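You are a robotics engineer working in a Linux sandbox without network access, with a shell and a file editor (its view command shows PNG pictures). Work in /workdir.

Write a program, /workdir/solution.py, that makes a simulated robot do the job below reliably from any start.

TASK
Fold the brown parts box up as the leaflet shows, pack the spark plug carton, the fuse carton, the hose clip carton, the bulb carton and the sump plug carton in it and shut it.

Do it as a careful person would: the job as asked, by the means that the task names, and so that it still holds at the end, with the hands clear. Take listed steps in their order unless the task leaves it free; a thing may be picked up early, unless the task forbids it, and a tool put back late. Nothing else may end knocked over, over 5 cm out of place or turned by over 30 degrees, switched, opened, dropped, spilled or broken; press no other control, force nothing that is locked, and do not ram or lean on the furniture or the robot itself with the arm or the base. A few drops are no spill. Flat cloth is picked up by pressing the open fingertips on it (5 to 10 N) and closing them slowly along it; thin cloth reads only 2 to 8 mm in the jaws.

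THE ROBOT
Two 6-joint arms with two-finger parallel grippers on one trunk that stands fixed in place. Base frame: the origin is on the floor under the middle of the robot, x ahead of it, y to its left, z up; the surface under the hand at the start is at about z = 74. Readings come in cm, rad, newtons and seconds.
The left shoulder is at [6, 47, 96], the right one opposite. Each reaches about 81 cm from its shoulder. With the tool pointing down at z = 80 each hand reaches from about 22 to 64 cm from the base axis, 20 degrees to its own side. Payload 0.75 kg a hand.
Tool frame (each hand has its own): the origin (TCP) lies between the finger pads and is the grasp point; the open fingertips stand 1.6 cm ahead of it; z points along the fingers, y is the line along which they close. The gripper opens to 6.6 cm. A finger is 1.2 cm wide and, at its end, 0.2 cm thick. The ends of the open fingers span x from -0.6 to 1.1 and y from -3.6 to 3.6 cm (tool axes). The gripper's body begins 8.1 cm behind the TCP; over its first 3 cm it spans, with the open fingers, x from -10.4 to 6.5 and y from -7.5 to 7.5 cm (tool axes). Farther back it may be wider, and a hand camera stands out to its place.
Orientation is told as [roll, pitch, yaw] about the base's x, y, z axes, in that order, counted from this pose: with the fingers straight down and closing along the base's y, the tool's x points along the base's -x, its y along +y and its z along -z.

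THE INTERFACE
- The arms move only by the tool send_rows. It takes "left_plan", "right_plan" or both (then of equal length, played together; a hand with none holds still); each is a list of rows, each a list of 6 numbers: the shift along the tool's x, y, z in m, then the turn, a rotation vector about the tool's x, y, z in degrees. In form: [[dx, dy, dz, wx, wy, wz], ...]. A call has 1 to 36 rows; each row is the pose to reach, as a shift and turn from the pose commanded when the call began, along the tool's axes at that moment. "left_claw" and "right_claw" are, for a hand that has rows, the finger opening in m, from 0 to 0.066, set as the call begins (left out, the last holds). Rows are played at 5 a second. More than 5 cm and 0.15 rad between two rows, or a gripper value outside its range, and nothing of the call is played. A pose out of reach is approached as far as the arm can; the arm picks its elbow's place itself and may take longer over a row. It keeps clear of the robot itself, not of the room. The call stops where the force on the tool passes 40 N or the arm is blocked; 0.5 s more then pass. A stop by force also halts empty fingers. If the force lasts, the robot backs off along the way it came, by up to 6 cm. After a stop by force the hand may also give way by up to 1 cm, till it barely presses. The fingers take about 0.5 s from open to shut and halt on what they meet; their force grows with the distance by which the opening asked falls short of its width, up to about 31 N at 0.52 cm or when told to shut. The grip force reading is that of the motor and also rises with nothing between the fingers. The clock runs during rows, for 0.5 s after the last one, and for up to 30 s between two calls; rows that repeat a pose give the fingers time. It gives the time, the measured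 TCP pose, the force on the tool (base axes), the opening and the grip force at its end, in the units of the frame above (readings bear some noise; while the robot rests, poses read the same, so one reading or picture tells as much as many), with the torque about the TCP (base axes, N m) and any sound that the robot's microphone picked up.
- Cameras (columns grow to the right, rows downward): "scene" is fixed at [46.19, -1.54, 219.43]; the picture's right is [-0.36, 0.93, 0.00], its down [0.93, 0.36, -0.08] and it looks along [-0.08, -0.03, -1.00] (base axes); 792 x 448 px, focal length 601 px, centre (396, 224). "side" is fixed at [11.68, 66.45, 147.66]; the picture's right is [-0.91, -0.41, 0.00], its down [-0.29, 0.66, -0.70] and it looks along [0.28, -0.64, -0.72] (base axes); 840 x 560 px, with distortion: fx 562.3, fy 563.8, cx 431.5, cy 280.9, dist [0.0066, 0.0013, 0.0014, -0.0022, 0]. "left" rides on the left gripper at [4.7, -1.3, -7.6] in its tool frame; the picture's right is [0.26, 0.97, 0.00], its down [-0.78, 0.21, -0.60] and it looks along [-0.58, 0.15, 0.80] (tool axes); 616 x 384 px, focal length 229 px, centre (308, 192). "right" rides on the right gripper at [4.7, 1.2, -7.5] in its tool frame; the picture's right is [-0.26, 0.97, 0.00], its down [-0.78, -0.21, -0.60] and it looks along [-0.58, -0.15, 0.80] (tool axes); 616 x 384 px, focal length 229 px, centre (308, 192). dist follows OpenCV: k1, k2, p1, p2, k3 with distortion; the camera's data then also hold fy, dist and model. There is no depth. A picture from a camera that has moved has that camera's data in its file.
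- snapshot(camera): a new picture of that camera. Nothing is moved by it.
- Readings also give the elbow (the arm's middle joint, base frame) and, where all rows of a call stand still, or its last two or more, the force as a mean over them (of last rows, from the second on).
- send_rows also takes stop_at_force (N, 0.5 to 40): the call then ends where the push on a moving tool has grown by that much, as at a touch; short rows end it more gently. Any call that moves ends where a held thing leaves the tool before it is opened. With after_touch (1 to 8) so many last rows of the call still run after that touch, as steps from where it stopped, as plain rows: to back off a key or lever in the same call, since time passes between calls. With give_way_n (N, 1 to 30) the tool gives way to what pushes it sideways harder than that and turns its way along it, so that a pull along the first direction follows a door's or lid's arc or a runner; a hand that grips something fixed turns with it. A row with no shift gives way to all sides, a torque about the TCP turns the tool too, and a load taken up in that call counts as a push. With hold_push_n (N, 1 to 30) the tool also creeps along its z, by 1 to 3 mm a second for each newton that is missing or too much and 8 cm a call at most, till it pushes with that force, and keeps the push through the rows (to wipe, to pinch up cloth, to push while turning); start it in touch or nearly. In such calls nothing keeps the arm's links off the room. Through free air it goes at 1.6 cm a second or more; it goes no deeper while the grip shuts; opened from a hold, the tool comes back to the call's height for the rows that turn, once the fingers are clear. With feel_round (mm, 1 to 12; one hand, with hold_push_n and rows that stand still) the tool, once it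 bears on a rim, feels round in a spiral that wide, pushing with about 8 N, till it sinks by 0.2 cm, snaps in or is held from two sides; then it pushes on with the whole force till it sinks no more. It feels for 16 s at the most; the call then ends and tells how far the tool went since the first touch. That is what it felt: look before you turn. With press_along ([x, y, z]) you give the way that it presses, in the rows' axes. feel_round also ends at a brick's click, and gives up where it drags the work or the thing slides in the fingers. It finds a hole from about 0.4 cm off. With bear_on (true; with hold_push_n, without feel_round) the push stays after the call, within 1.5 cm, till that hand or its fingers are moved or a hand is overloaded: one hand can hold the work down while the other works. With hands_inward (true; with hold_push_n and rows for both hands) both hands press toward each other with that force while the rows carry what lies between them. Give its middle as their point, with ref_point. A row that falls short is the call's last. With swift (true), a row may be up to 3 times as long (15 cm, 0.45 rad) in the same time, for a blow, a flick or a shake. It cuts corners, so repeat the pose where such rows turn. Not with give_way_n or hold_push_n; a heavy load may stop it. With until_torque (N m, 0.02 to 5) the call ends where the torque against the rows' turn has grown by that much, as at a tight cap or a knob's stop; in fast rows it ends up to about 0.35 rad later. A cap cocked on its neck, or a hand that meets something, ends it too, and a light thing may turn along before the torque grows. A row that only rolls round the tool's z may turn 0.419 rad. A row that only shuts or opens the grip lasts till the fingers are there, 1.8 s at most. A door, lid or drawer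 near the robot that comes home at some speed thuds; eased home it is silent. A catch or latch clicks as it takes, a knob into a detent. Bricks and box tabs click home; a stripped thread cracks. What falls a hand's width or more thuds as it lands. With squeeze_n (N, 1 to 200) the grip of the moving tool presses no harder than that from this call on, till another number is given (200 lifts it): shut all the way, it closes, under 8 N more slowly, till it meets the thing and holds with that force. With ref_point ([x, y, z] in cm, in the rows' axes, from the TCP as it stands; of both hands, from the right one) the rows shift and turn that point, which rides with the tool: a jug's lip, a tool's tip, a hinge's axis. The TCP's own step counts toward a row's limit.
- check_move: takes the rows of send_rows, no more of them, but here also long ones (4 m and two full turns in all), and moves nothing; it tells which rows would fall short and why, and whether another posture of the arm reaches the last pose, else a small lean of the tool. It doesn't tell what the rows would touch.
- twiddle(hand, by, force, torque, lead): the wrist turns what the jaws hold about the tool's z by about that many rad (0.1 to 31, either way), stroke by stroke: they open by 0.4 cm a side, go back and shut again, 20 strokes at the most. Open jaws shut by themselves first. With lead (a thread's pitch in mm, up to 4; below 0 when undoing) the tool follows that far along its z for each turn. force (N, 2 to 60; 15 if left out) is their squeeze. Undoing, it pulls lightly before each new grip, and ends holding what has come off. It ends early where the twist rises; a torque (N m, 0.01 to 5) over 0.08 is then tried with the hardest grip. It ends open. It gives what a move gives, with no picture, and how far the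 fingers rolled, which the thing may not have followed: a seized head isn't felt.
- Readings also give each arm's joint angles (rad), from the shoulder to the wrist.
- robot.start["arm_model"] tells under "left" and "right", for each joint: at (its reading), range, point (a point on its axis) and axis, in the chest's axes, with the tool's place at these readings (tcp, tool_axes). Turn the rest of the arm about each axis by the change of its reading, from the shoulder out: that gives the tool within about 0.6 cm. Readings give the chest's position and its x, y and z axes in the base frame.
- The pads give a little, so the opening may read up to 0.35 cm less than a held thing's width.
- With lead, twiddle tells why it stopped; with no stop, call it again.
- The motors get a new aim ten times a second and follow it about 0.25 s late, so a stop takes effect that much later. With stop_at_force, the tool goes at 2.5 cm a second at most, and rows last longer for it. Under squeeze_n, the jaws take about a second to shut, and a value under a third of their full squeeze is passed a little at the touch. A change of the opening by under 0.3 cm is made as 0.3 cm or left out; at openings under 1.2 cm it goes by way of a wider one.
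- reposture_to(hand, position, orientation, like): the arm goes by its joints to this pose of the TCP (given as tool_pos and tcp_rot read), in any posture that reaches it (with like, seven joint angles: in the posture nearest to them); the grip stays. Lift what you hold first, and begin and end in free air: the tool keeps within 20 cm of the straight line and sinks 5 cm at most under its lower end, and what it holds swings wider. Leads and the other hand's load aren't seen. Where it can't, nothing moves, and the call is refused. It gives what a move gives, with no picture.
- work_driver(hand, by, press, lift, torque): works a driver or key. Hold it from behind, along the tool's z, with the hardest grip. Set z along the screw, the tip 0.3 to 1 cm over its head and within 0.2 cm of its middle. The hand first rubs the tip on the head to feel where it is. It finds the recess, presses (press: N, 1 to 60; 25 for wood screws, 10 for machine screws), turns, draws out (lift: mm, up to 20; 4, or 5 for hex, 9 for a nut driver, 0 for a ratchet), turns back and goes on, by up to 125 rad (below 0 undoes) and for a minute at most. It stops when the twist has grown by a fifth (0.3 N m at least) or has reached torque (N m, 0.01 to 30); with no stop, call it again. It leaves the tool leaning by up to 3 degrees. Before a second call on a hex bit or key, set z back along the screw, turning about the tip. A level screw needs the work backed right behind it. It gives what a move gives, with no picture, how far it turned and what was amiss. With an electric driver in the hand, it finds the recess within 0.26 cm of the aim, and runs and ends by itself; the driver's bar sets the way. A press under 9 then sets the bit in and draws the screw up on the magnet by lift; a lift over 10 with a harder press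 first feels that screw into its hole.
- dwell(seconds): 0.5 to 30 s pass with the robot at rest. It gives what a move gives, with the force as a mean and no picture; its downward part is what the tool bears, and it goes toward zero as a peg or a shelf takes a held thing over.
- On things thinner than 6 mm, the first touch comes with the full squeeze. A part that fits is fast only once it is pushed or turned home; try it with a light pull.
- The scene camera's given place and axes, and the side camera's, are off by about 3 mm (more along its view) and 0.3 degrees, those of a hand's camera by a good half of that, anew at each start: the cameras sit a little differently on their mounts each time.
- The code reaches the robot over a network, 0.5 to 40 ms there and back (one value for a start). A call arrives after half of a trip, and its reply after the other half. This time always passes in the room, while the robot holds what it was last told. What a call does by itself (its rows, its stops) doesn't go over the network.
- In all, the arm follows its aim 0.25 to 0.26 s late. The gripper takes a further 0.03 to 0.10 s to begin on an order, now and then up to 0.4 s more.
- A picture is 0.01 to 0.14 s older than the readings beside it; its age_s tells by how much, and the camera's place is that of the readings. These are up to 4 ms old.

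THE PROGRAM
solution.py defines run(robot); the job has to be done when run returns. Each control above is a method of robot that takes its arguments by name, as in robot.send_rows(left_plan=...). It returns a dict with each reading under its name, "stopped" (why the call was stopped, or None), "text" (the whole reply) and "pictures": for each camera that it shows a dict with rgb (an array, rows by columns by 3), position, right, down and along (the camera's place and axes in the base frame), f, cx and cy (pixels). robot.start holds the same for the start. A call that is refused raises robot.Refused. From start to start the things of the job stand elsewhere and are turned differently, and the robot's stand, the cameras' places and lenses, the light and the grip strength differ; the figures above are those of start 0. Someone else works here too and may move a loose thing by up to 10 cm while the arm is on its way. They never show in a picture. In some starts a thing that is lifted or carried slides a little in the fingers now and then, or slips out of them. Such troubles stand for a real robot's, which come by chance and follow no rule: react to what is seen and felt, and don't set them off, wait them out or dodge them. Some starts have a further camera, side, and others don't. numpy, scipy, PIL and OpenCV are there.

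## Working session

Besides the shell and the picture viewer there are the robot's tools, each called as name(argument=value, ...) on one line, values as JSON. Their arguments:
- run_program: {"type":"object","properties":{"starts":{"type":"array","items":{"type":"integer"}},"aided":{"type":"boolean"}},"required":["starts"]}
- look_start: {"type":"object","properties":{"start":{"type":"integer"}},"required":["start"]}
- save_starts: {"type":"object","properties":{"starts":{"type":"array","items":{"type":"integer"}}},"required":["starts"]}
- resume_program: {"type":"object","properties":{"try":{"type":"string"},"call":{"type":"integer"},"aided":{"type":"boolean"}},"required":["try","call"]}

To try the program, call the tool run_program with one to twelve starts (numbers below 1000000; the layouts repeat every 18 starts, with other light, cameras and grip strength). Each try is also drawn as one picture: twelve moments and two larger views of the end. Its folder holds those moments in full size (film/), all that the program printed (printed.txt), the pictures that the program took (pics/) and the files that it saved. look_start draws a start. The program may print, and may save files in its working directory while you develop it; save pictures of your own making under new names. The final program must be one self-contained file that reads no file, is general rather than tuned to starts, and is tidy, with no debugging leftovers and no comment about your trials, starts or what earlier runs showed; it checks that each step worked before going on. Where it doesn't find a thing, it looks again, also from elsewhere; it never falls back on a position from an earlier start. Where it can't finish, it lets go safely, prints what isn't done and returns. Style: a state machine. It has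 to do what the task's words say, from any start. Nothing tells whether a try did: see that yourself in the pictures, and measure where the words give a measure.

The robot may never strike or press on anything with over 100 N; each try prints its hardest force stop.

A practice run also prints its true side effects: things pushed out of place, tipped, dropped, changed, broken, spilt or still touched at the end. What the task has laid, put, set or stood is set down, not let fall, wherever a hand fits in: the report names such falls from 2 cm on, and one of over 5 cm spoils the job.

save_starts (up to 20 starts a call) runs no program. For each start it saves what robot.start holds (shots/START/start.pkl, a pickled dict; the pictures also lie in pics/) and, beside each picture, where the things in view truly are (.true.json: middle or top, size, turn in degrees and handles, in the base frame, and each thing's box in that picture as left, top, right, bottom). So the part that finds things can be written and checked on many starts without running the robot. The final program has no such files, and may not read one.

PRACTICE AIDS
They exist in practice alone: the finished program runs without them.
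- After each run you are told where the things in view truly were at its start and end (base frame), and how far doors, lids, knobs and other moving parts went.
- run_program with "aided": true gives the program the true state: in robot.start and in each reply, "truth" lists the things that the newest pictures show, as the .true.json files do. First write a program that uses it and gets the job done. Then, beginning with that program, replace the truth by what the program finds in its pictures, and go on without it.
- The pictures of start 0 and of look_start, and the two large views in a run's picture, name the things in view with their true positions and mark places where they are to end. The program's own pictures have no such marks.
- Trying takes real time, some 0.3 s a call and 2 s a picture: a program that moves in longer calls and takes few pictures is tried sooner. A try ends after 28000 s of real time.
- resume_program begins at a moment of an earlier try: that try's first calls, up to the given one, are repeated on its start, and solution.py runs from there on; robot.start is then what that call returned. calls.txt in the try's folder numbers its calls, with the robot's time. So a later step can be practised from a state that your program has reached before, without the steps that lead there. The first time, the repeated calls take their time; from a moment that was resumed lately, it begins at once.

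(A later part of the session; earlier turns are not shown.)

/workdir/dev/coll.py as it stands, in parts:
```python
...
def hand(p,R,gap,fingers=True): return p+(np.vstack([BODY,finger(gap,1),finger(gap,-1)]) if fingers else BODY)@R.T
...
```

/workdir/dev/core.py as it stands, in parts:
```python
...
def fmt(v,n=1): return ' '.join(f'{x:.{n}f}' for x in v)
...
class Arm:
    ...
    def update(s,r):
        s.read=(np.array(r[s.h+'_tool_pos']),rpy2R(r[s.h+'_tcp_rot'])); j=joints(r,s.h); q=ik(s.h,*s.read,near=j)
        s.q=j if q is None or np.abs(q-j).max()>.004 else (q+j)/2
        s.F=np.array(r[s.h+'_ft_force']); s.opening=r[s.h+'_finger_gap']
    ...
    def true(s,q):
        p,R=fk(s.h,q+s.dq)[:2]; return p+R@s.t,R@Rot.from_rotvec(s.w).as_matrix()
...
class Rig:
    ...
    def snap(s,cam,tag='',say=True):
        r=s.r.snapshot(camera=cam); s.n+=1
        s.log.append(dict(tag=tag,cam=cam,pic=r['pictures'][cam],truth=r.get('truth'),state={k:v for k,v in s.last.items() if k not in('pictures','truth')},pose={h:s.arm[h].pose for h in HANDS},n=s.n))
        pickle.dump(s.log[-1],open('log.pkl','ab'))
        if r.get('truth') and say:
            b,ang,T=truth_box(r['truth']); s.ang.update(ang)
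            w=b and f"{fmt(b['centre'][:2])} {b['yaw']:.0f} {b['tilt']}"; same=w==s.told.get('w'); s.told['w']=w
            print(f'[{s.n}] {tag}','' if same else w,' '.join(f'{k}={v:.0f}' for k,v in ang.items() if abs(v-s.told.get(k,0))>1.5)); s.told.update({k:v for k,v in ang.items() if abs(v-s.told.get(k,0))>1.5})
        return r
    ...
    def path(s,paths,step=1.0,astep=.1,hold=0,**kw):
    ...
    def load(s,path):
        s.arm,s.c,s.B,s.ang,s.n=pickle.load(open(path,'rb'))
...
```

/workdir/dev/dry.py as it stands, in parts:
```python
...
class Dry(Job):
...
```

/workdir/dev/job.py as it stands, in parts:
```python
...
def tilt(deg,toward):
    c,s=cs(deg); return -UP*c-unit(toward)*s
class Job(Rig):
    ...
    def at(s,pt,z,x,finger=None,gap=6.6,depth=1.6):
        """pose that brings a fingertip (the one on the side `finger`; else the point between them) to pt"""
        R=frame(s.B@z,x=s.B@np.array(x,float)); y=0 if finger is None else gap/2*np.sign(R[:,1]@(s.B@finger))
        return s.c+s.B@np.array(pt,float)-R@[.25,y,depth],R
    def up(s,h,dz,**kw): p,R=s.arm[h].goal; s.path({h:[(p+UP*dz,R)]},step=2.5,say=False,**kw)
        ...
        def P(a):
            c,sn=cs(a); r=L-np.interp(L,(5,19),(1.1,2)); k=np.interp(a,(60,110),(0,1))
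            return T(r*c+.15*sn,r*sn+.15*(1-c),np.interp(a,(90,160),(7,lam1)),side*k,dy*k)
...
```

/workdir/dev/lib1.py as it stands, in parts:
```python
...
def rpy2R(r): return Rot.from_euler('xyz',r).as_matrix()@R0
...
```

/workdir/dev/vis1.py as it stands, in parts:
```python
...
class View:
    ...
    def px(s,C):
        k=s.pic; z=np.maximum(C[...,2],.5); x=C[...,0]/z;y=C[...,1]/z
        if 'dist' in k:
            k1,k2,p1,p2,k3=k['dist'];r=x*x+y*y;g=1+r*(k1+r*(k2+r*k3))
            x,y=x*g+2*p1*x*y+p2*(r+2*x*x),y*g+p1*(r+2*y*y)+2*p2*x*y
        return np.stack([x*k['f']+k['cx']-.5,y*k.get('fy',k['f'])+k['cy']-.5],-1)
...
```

View /workdir/dev/v.png

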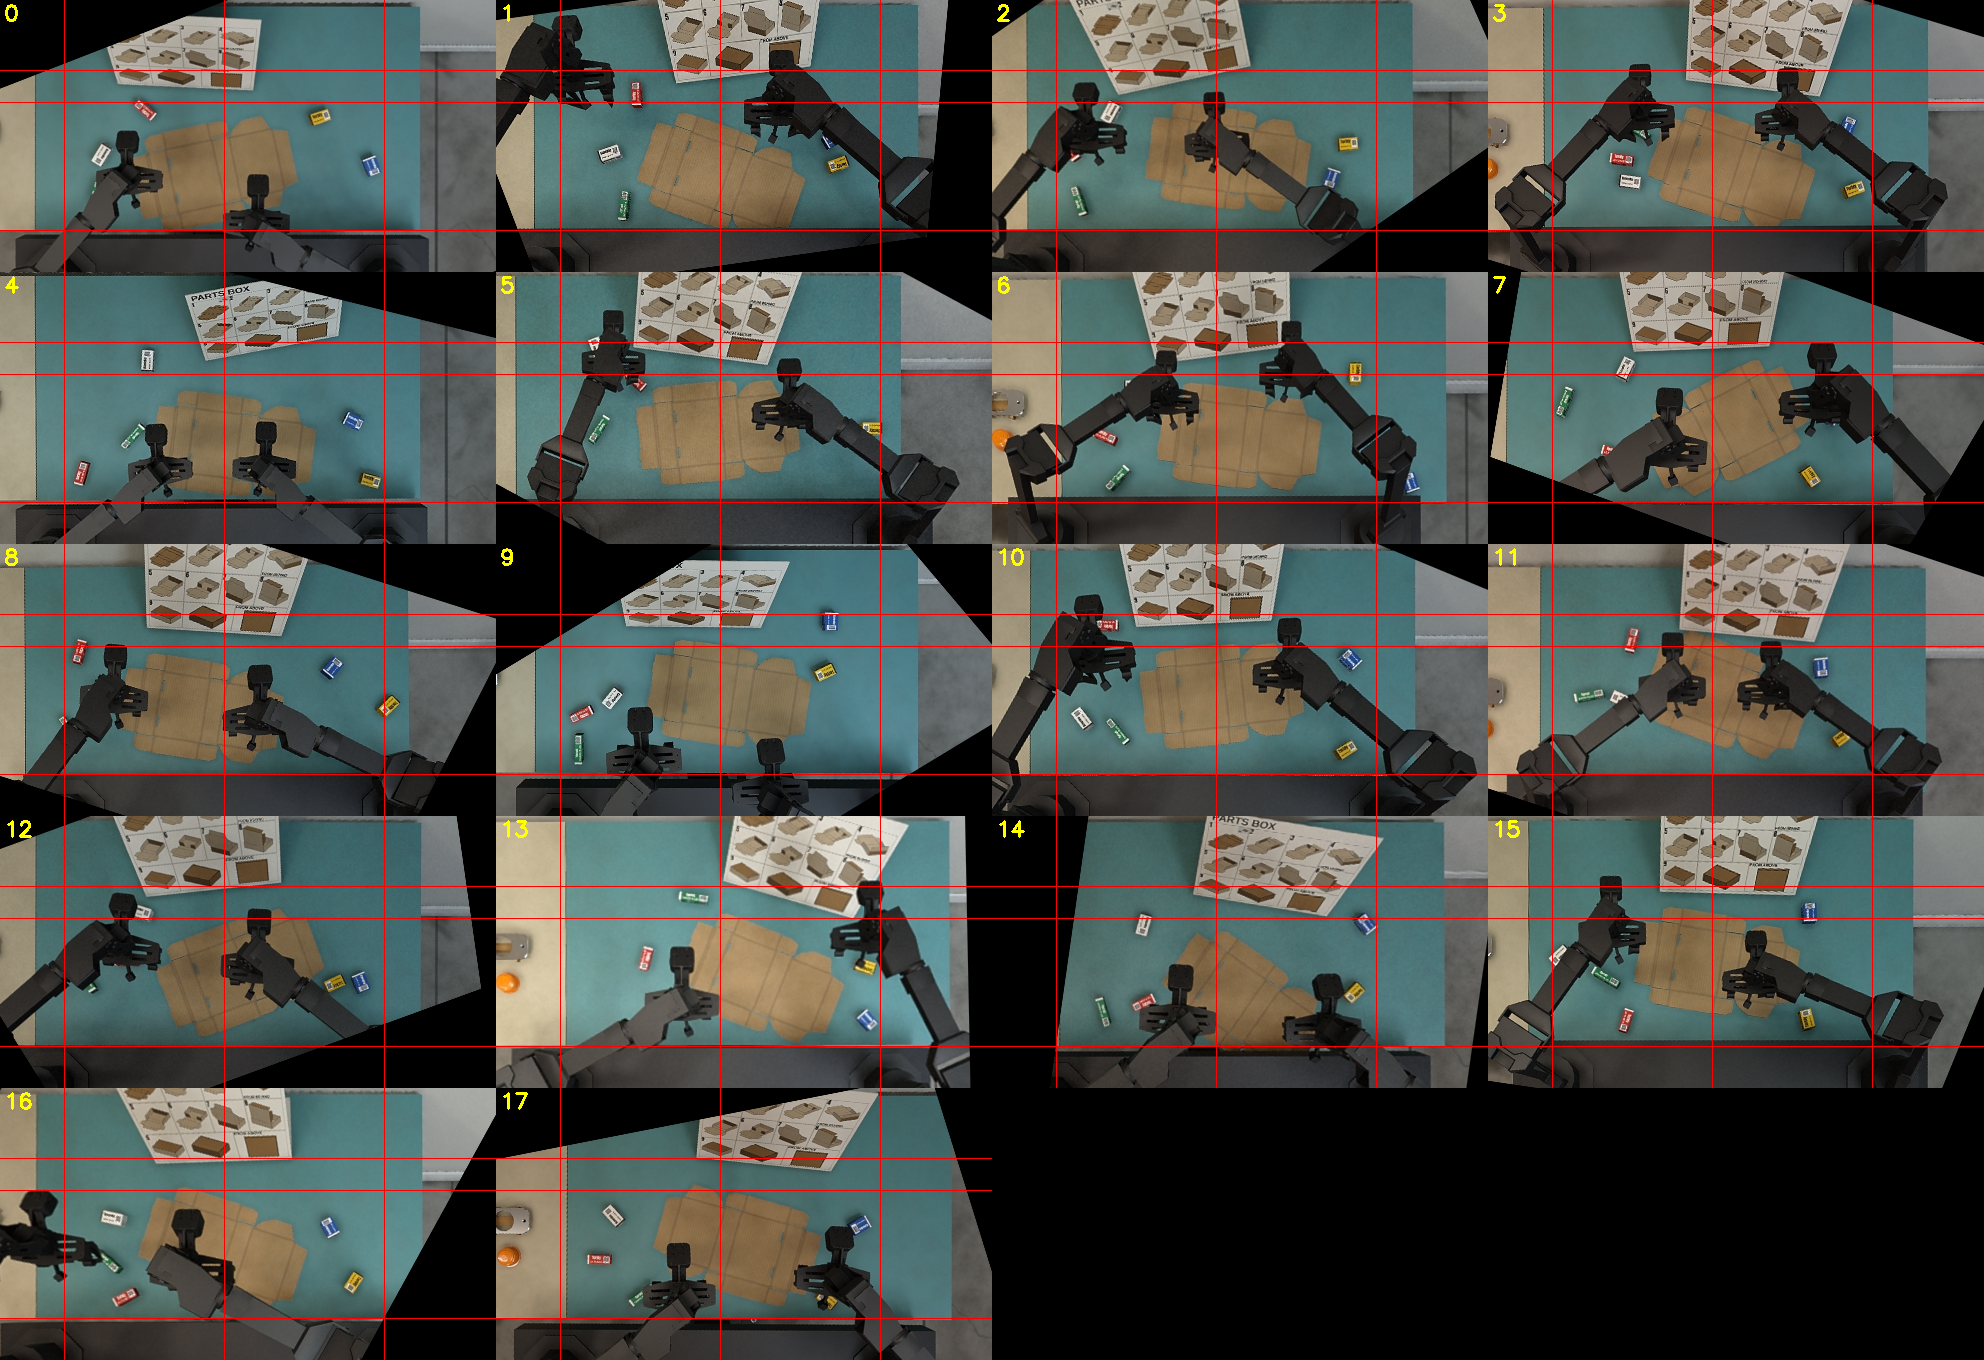

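```bash
cd /workdir/dev; cat > t.py <<'E'
from dry import *
import coll
pts=[]; cur=['']
class D(Dry):
    def play(s,Q,claw=None,**k):
        n=max(map(len,Q.values()))
        for h,c in (claw or {}).items(): s.arm[h].gap=c
        for i in range(n):
            for h,q in Q.items():
                p=hand(*s.arm[h].true(q[min(i,len(q)-1)]),s.arm[h].gap); l=(p-s.c)@s.B; pts.append((cur[0],l[l[:,2]<3.3]))
        Dry.play(s,Q,claw,**k)
g=D((40,4)); F,K=g.F,g.K
def do(n,*a,**k):
    cur[0]=n+str([x for x in a if isinstance(x,(int,str))]); i=len(pts); g.do(n,*a,**k); P=np.vstack([p for _,p in pts[i:]]+[np.zeros((1,3))])
    print('      low zone x %.0f..%.0f y %.0f..%.0f'%(P[:,0].min(),P[:,0].max(),P[:,1].min(),P[:,1].max()))
do('hold',K,0,2.5)
for sg in (1,-1): do('lift_ear',sg); do('raise_side',sg); do('crease_side',sg)
do('unhold',K); do('hold',K,0,15)
for sg in (-1,1): do('turn_ear',F,sg,-1,flip=-sg)
do('reach',F,g.at([0,-19,9],tilt(12,-Y),X),3,4.6); do('unhold',K); do('hold',K,0,2.5)
do('pry',F,0,-18.57,-7.42,top=36,curl=.85); do('raise_front'); do('crease_inner'); do('roll_front'); do('clamp'); do('seat')
g.path({F:[g.at([4.5,-6,5.55],tilt(52,-Y),X)]}); g.up(K,5)
do('sweep_ear',1); do('sweep_ear',-1); do('reach',K,g.at([0,26,12],tilt(20,Y),X),2,0); do('unhold',F,5); do('hold',F,0,16,lam=38)
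for sg in (1,-1): do('fold_over',(sg*9.69,19.8),sg*X,4.51,150,-Y,10,side=28,dy=2.5,lam1=10)
do('fold_over',(0,26.49),Y,4.51,126,X,9,down=50); do('unhold',F); do('hold',F,0,0,lam=22); do('lift_lid'); do('unhold',F); do('shut')
E
python t.py
```

```text
hold ['right', 0, 2.5] apart 35.3 low 4.4 plat 15.4 leaf 44.5 q1 0.88 roll 0.6 q4 0.6 wall 1.9  
      low zone x -2..2 y 0..7
lift_ear [1] apart 10.0 low 7.7 plat 2.8 leaf 30.4 q1 0.44 roll 0.8 q4 0.4 wall 4.7  
      low zone x 0..14 y -16..0
raise_side [1] apart 10.6 low 3.4 plat 1.6 leaf 32.1 q1 0.48 roll 1.4 q4 0.4 wall 5.7  
      low zone x 0..16 y -19..0
crease_side [1] apart 3.6 low 3.9 plat 4.0 leaf 38.3 q1 0.62 roll 1.6 q4 0.4 wall 3.3  
      low zone x -1..14 y -8..0
lift_ear [-1] apart 1.5 low 7.7 plat 11.4 leaf 55.6 q1 0.93 roll 1.5 q4 0.6 wall 4.7   @ 0.2 -0.7 12.9 / 1.7 -3.4 13.1
      low zone x -14..0 y -16..0
raise_side [-1] apart 9.7 low 3.4 plat 24.1 leaf 58.8 q1 0.95 roll 2.2 q4 0.8 wall 5.4  
      low zone x -16..0 y -19..0
crease_side [-1] apart 3.8 low 5.5 plat 18.1 leaf 51.5 q1 0.88 roll 1.7 q4 0.6 wall 3.3  
      low zone x -14..1 y -8..0
unhold ['right'] apart 3.8 low 4.4 plat 15.4 leaf 44.5 q1 0.88 roll 0.6 q4 0.6 wall 1.9  
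      low zone x -2..2 y 0..7
hold ['right', 0, 15] apart 7.5 low 4.4 plat 15.4 leaf 44.5 q1 0.67 roll 0.5 q4 0.6 wall 8.3  
      low zone x -2..2 y 0..19
turn_ear ['left', -1, -1] apart 10.2 low 12.1 plat 20.8 leaf 51.5 q1 1.03 roll 1.8 q4 1.0 wall 6.5  
      low zone x -9..0 y -12..0
turn_ear ['left', 1, -1] apart 5.8 low 12.1 plat 4.2 leaf 39.3 q1 0.71 roll 2.7 q4 0.8 wall 6.5  
      low zone x 0..11 y -12..0
reach ['left', 3, 4.6] apart 17.9 low 16.0 plat 15.6 leaf 36.3 q1 0.43 roll 0.8 q4 0.8 wall 14.0  
      low zone x 0..0 y 0..0
unhold ['right'] apart 26.4 low 4.4 plat 15.4 leaf 44.5 q1 0.67 roll 0.2 q4 0.6 wall 8.3  
      low zone x -2..2 y 0..19
hold ['right', 0, 2.5] apart 13.9 low 4.4 plat 15.4 leaf 44.5 q1 0.88 roll 0.6 q4 0.6 wall 1.9  
      low zone x -2..2 y 0..7
pry ['left', 0, -18.57, -7.42] apart 10.3 low 7.7 plat 15.4 leaf 43.0 q1 0.56 roll 0.5 q4 0.6 wall 6.2  
      low zone x -2..2 y -22..0
raise_front [] apart 2.9 low 3.3 plat 9.9 leaf 39.2 q1 0.58 roll 1.0 q4 0.6 wall 10.7  
      low zone x 0..8 y -25..0
crease_inner [] apart 2.1 low 9.0 plat 10.1 leaf 35.3 q1 0.78 roll 1.1 q4 1.0 wall 3.4   @ 3.8 0.7 12.3 / 5.3 -10.6 6.9
      low zone x 0..0 y 0..0
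roll_front [] apart 2.1 low 3.0 plat 9.8 leaf 39.1 q1 0.62 roll 1.2 q4 0.5 wall 6.0   @ 3.9 0.4 11.6 / 5.4 -7.1 4.4
      low zone x 0..8 y -27..0
clamp [] apart 1.6 low 2.4 plat 6.1 leaf 49.0 q1 1.18 roll 1.5 q4 0.6 wall 0.0   @ -1.2 -4.9 16.0 / -3.5 -5.1 2.0
      low zone x -6..7 y -9..9
seat [] apart 3.6 low 2.4 plat 7.1 leaf 49.0 q1 1.18 roll 1.4 q4 0.3 wall 0.0  
      low zone x -6..0 y -7..6
sweep_ear [1] apart 6.9 low 5.0 plat 3.3 leaf 41.8 q1 0.81 roll 0.4 q4 0.6 wall 2.7  
      low zone x 0..15 y 0..14
sweep_ear [-1] apart 11.8 low 5.0 plat 15.4 leaf 53.7 q1 0.92 roll 0.5 q4 0.4 wall 2.0  
      low zone x -15..0 y 0..14
reach ['right', 2, 0] apart 20.4 low 14.2 plat 18.4 leaf 39.0 q1 0.53 roll 0.3 q4 0.6 wall 14.7  
      low zone x 0..0 y 0..0
unhold ['left', 5] apart 30.3 low 5.1 plat 10.9 leaf 38.7 q1 0.54 roll 0.9 q4 0.7 wall 7.5  
      low zone x 0..0 y 0..0
hold ['left', 0, 16] apart 5.8 low 2.9 plat 13.3 leaf 45.4 q1 1.12 roll 0.7 q4 0.7 wall 0.0  
      low zone x -2..2 y 0..16
fold_over [4.51, 150, 10] apart 1.8 low 2.9 plat 1.6 leaf 45.4 q1 1.12 roll 2.8 q4 0.3 wall 0.0   @ 1.7 16.5 12.1 / 8.8 20.1 4.7
      low zone x -2..17 y 0..24
fold_over [4.51, 150, 10] apart 1.8 low 2.9 plat 11.3 leaf 55.1 q1 1.12 roll 2.2 q4 0.7 wall 0.0   @ -1.8 16.5 12.1 / -8.8 20.0 4.7
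      low zone x -17..2 y 0..24
fold_over [4.51, 126, 9] apart 1.6 low 2.9 plat 15.4 leaf 45.4 q1 1.12 roll 2.0 q4 0.7 wall 0.0   @ 0.6 16.5 12.1 / -0.2 22.1 5.5
      low zone x -2..2 y 0..34
unhold ['left'] apart 2.7 low 2.9 plat 15.5 leaf 45.4 q1 1.12 roll 0.7 q4 0.7 wall 0.0  
      low zone x -2..2 y 0..16
hold ['left', 0, 0] apart 5.2 low 5.9 plat 15.4 leaf 43.8 q1 0.90 roll 0.6 q4 0.7 wall 1.3  
      low zone x -2..2 y -3..0
lift_lid [] apart 2.8 low 3.3 plat 15.4 leaf 45.2 q1 0.79 roll 0.9 q4 0.6 wall 9.7  
      low zone x -2..2 y 0..39
unhold ['left'] apart 23.9 low 5.9 plat 15.4 leaf 43.8 q1 0.78 roll 0.6 q4 0.7 wall 1.3  
      low zone x -2..2 y -3..0
shut [] apart 2.9 low 5.1 plat 15.5 leaf 43.1 q1 0.97 roll 0.9 q4 0.7 wall 4.8  
      low zone x 0..0 y 0..0
```

```bash
cd /workdir/dev; cat > t.py <<'E'
from core import *
C=('spark plug carton','fuse carton','hose clip carton','bulb carton','sump plug carton'); col=[(0,200,0),(0,0,255),(255,255,255),(0,255,255),(255,80,0)]
W=620; plots={k:np.zeros((W,W,3),np.uint8) for k in ('scene','hand')}; crops=[]
def put(im,uv,c):
    p=np.clip((uv*[1,-1]*130+[W/2-40,W/2-60]).astype(int),0,W-1); im[p[:,1],p[:,0]]=c
for n in range(18):
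    st=pickle.load(open(f'/workdir/shots/{n}/start.pkl','rb')); o=str(n)
    for cam in ('scene','left','right'):
        k=st['pictures'][cam]; T={t['name']:t for t in json.load(open(f'/workdir/shots/{n}/pics/000_{cam}.true.json'))['things']}
        im=cv2.GaussianBlur(k['rgb'].astype(np.float32),(0,0),.7)+8; L=np.log(im); uv=np.dstack([L[...,0]-L[...,1],L[...,2]-L[...,1]])
        m=(uv[...,0]<-.2)&(abs(uv[...,1])<.25)&(im[...,1]>60); t=np.median(uv[m],0); o+=f' | {cam} {fmt(t,2)} G{np.median(im[...,1][m]):.0f}'; uv-=t; P=plots['scene' if cam=='scene' else 'hand']
        b=(uv[...,0]>.45)&(uv[...,1]<-.15)&(im[...,1]>50); o+=' card '+(fmt(np.median(uv[b],0),2) if b.any() else '-')
        e=cv2.erode(m.astype(np.uint8),np.ones((7,7)))>0; put(P,uv[e][::20],(160,160,0)); e=cv2.erode(b.astype(np.uint8),np.ones((9,9)))>0; put(P,uv[e][::30],(40,90,150))
        for c,cc in zip(C,col):
            if c in T:
                l,t_,r,b_=T[c]['box']; w=(r-l)//4; h=(b_-t_)//4; a=uv[t_+h:b_-h,l+w:r-w].reshape(-1,2); put(P,a[::1 if cam=='scene' else 3],cc)
                if cam=='scene' and n in (0,4,9,13,17) or cam!='scene' and r-l>40 and len(crops)<60: crops.append(cv2.resize(cv2.getRectSubPix(k['rgb'],(max(r-l,b_-t_)+14,)*2,((l+r)/2,(t_+b_)/2)),(124,124),interpolation=cv2.INTER_CUBIC)[...,::-1])
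    print(o)
crops=(crops+[crops[0]*0]*50)[:50]
cv2.imwrite('v.png',np.vstack([np.hstack(list(plots.values()))]+[np.hstack(crops[i:i+10]) for i in range(0,50,10)]))
E
python t.py
```

```text
Traceback (most recent call last):
  File "/workdir/dev/t.py", line 16, in <module>
    l,t_,r,b_=T[c]['box']; w=(r-l)//4; h=(b_-t_)//4; a=uv[t_+h:b_-h,l+w:r-w].reshape(-1,2); put(P,a[::1 if cam=='scene' else 3],cc)
              ~~~~^^^^^^^
KeyError: 'box'
```

View /workdir/dev/v.png

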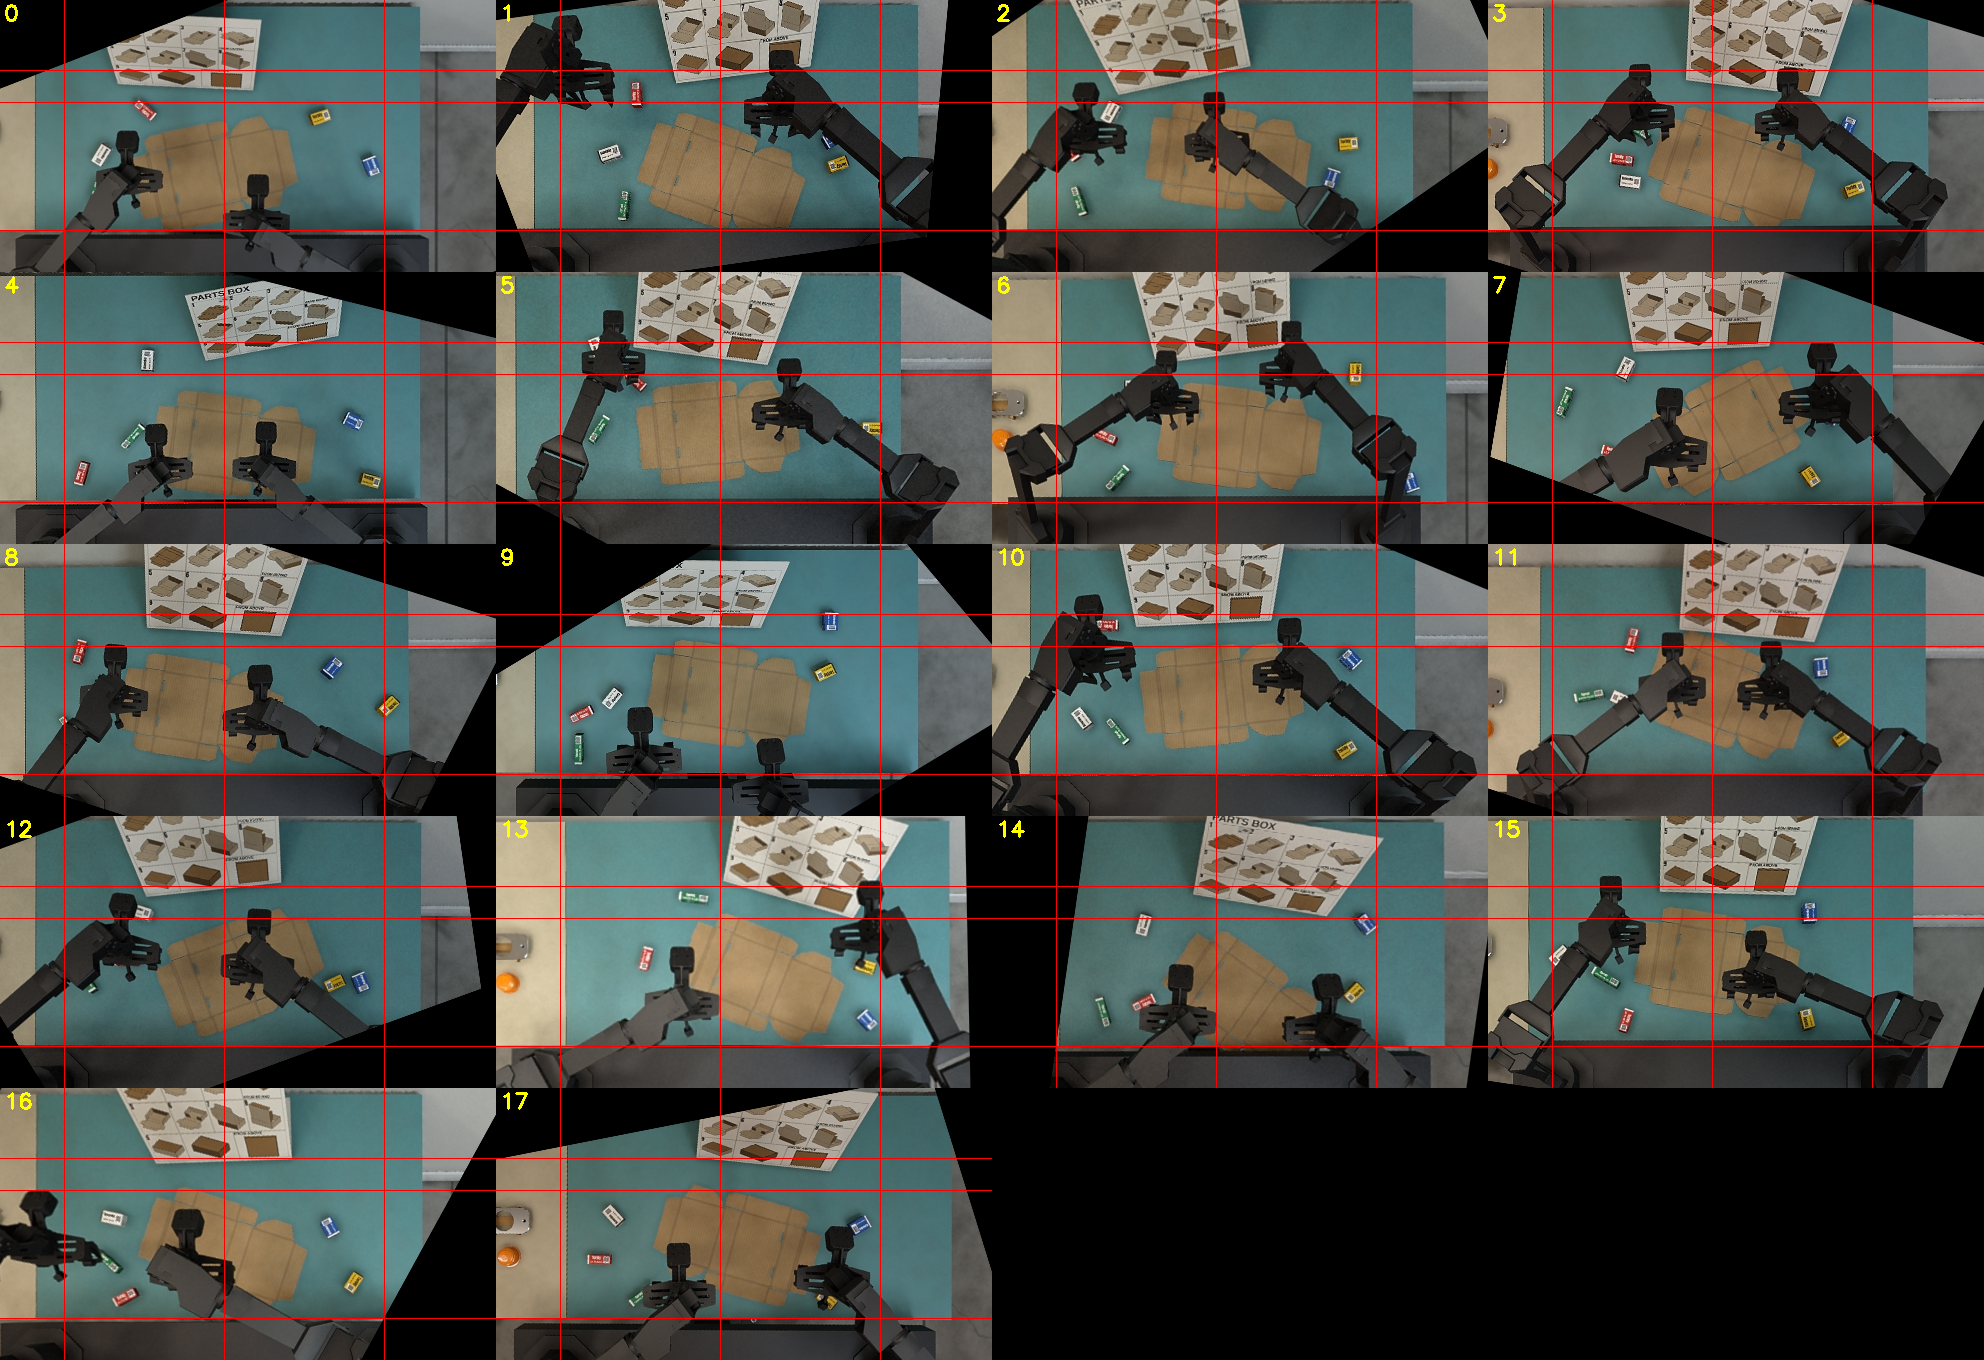

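```bash
cd /workdir/dev; sed -i "s/if c in T:/if 'box' in T.get(c,{}):/" t.py; python t.py
```

```text
0 | scene -0.39 0.03 G126 card 0.50 -0.23 | left -0.34 -0.02 G140 card 0.51 -0.30 | right -0.41 0.04 G137 card 0.57 -0.32
1 | scene -0.40 0.00 G118 card 0.58 -0.32 | left -0.35 -0.01 G124 card 0.54 -0.30 | right -0.39 0.02 G133 card 0.57 -0.32
2 | scene -0.38 -0.03 G120 card 0.50 -0.21 | left -0.27 -0.05 G172 card 0.48 -0.30 | right -0.39 -0.02 G162 card 0.57 -0.32
3 | scene -0.35 -0.02 G122 card 0.49 -0.19 | left -0.29 -0.04 G136 card 0.49 -0.31 | right -0.32 -0.03 G147 card 0.57 -0.34
4 | scene -0.40 0.02 G124 card 0.54 -0.32 | left -0.27 -0.01 G128 card 0.50 -0.30 | right -0.38 0.01 G136 card 0.57 -0.32
5 | scene -0.39 -0.00 G126 card 0.49 -0.20 | left -0.33 -0.05 G137 card 0.52 -0.30 | right -0.39 0.01 G140 card 0.57 -0.32
6 | scene -0.38 -0.00 G123 card 0.50 -0.21 | left -0.29 -0.04 G183 card 0.49 -0.29 | right -0.39 0.01 G133 card 0.57 -0.34
7 | scene -0.35 -0.03 G119 card 0.55 -0.32 | left -0.29 -0.06 G144 card 0.50 -0.29 | right -0.30 -0.04 G144 card 0.56 -0.32
8 | scene -0.41 0.00 G117 card 0.50 -0.19 | left -0.33 -0.00 G158 card 0.51 -0.29 | right -0.41 0.01 G122 card 0.58 -0.33
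9 | scene -0.42 0.05 G129 card 0.55 -0.34 | left -0.36 -0.00 G152 card 0.51 -0.29 | right -0.34 0.01 G171 card 0.53 -0.29
10 | scene -0.40 0.01 G121 card 0.48 -0.19 | left -0.32 -0.02 G134 card 0.50 -0.31 | right -0.42 0.01 G116 card 0.58 -0.34
11 | scene -0.36 -0.01 G120 card 0.47 -0.19 | left -0.33 -0.01 G141 card 0.51 -0.31 | right -0.42 0.01 G125 card 0.58 -0.32
12 | scene -0.41 0.01 G110 card 0.56 -0.28 | left -0.31 -0.03 G148 card 0.51 -0.30 | right -0.40 0.01 G143 card 0.56 -0.31
13 | scene -0.36 -0.01 G152 card 1.13 -0.32 | left -0.32 -0.01 G151 card 0.50 -0.29 | right -0.38 0.05 G151 card 0.55 -0.33
14 | scene -0.35 -0.02 G118 card 0.55 -0.33 | left -0.32 -0.03 G146 card 0.52 -0.30 | right -0.40 0.04 G154 card 0.56 -0.32
15 | scene -0.41 -0.02 G120 card 0.49 -0.19 | left -0.39 0.01 G147 card 0.52 -0.31 | right -0.37 -0.01 G128 card 0.56 -0.30
16 | scene -0.37 -0.01 G133 card 0.50 -0.20 | left -0.26 -0.05 G148 card 0.49 -0.29 | right -0.34 -0.03 G152 card 0.54 -0.30
17 | scene -0.35 -0.02 G116 card 0.47 -0.20 | left -0.34 -0.02 G140 card 0.52 -0.31 | right -0.40 0.02 G150 card 0.57 -0.34
```

View /workdir/dev/v.png

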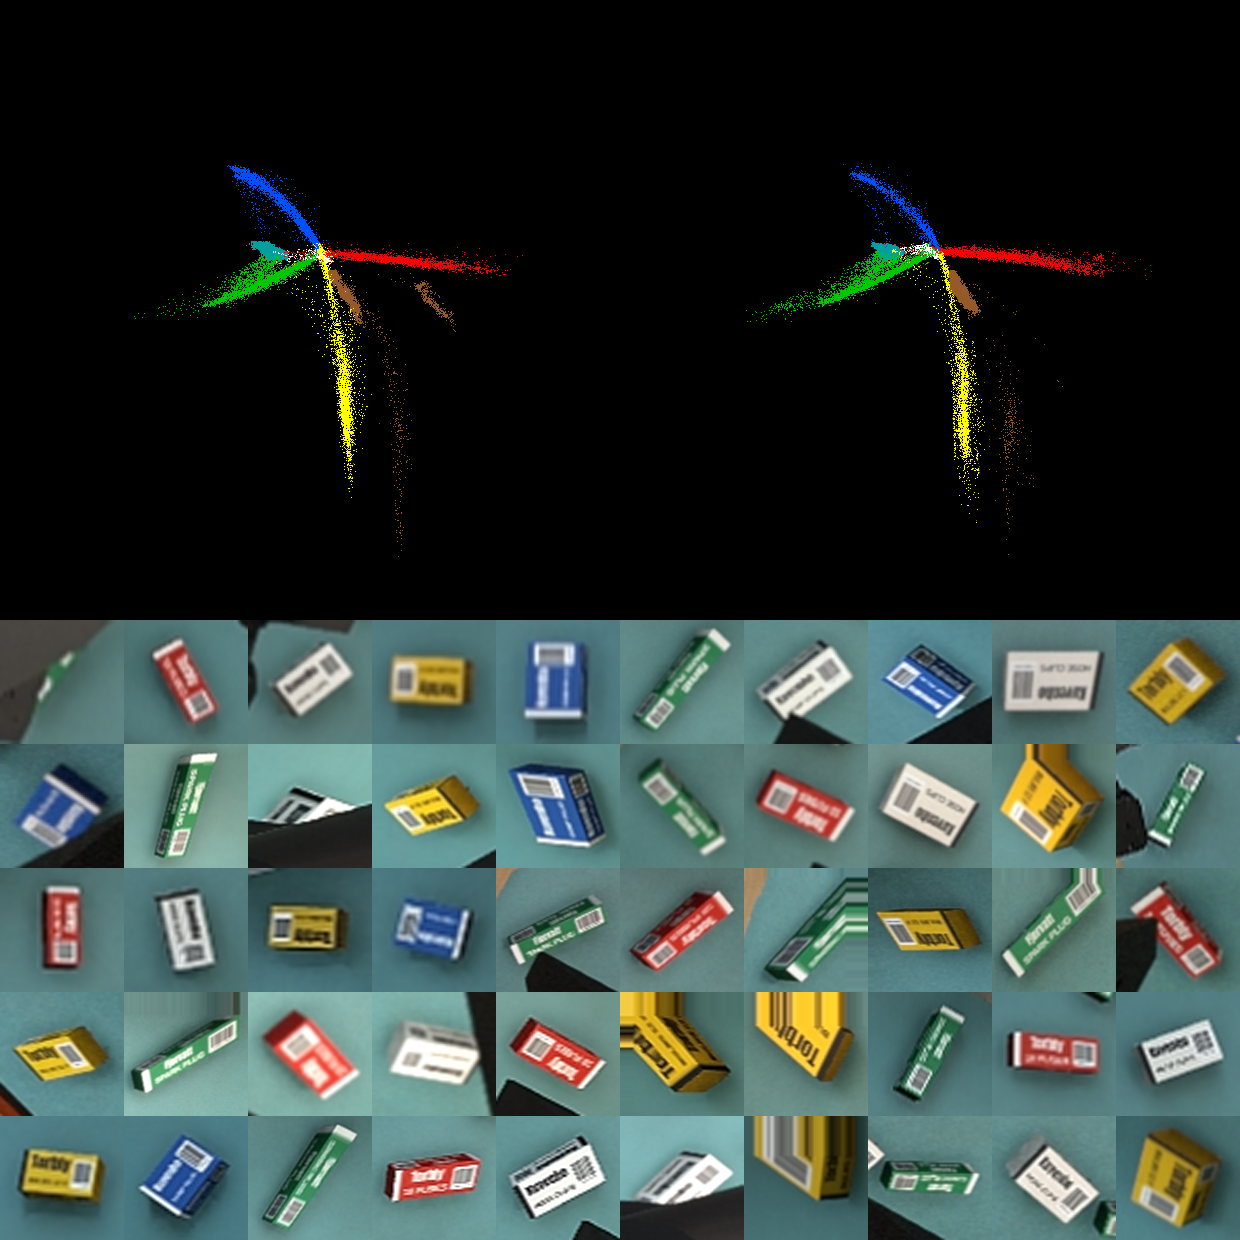

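```bash
cd /workdir/dev; cat > t.py <<'E'
from core import *
rows=[]
for cam in HANDS:
    out=[]; crops=[]
    for n in range(18):
        st=pickle.load(open(f'/workdir/shots/{n}/start.pkl','rb')); k=st['pictures'][cam]; v=View(k); p=np.array(st[cam+'_tool_pos']); R=rpy2R(st[cam+'_tcp_rot'])
        cc=[]
        for g in (-1,1):
            pts=np.array([[x,g*y,1.6] for x in (-.35,.85) for y in (3.3,3.5)]); uv=v.px((p+pts@R.T-v.p)@v.R); c=uv.mean(0)
            im=cv2.resize(cv2.getRectSubPix(k['rgb'],(41,41),tuple(map(float,c))),(205,205),interpolation=cv2.INTER_CUBIC)[...,::-1].copy(); im=(255*(im/255.)**.55).astype(np.uint8)
            for a in uv: cv2.circle(im,tuple(int(x) for x in (a-c)*5+102),2,(0,0,255),-1)
            cv2.putText(im,f'{cam[0]}{n}',(2,14),0,.5,(0,255,255),1); cc.append(im)
        crops.append(np.vstack(cc))
    rows.append(np.hstack(crops[:9]))
cv2.imwrite('v.png',np.vstack(rows))
E
python t.py
```

```text
(no output)
```

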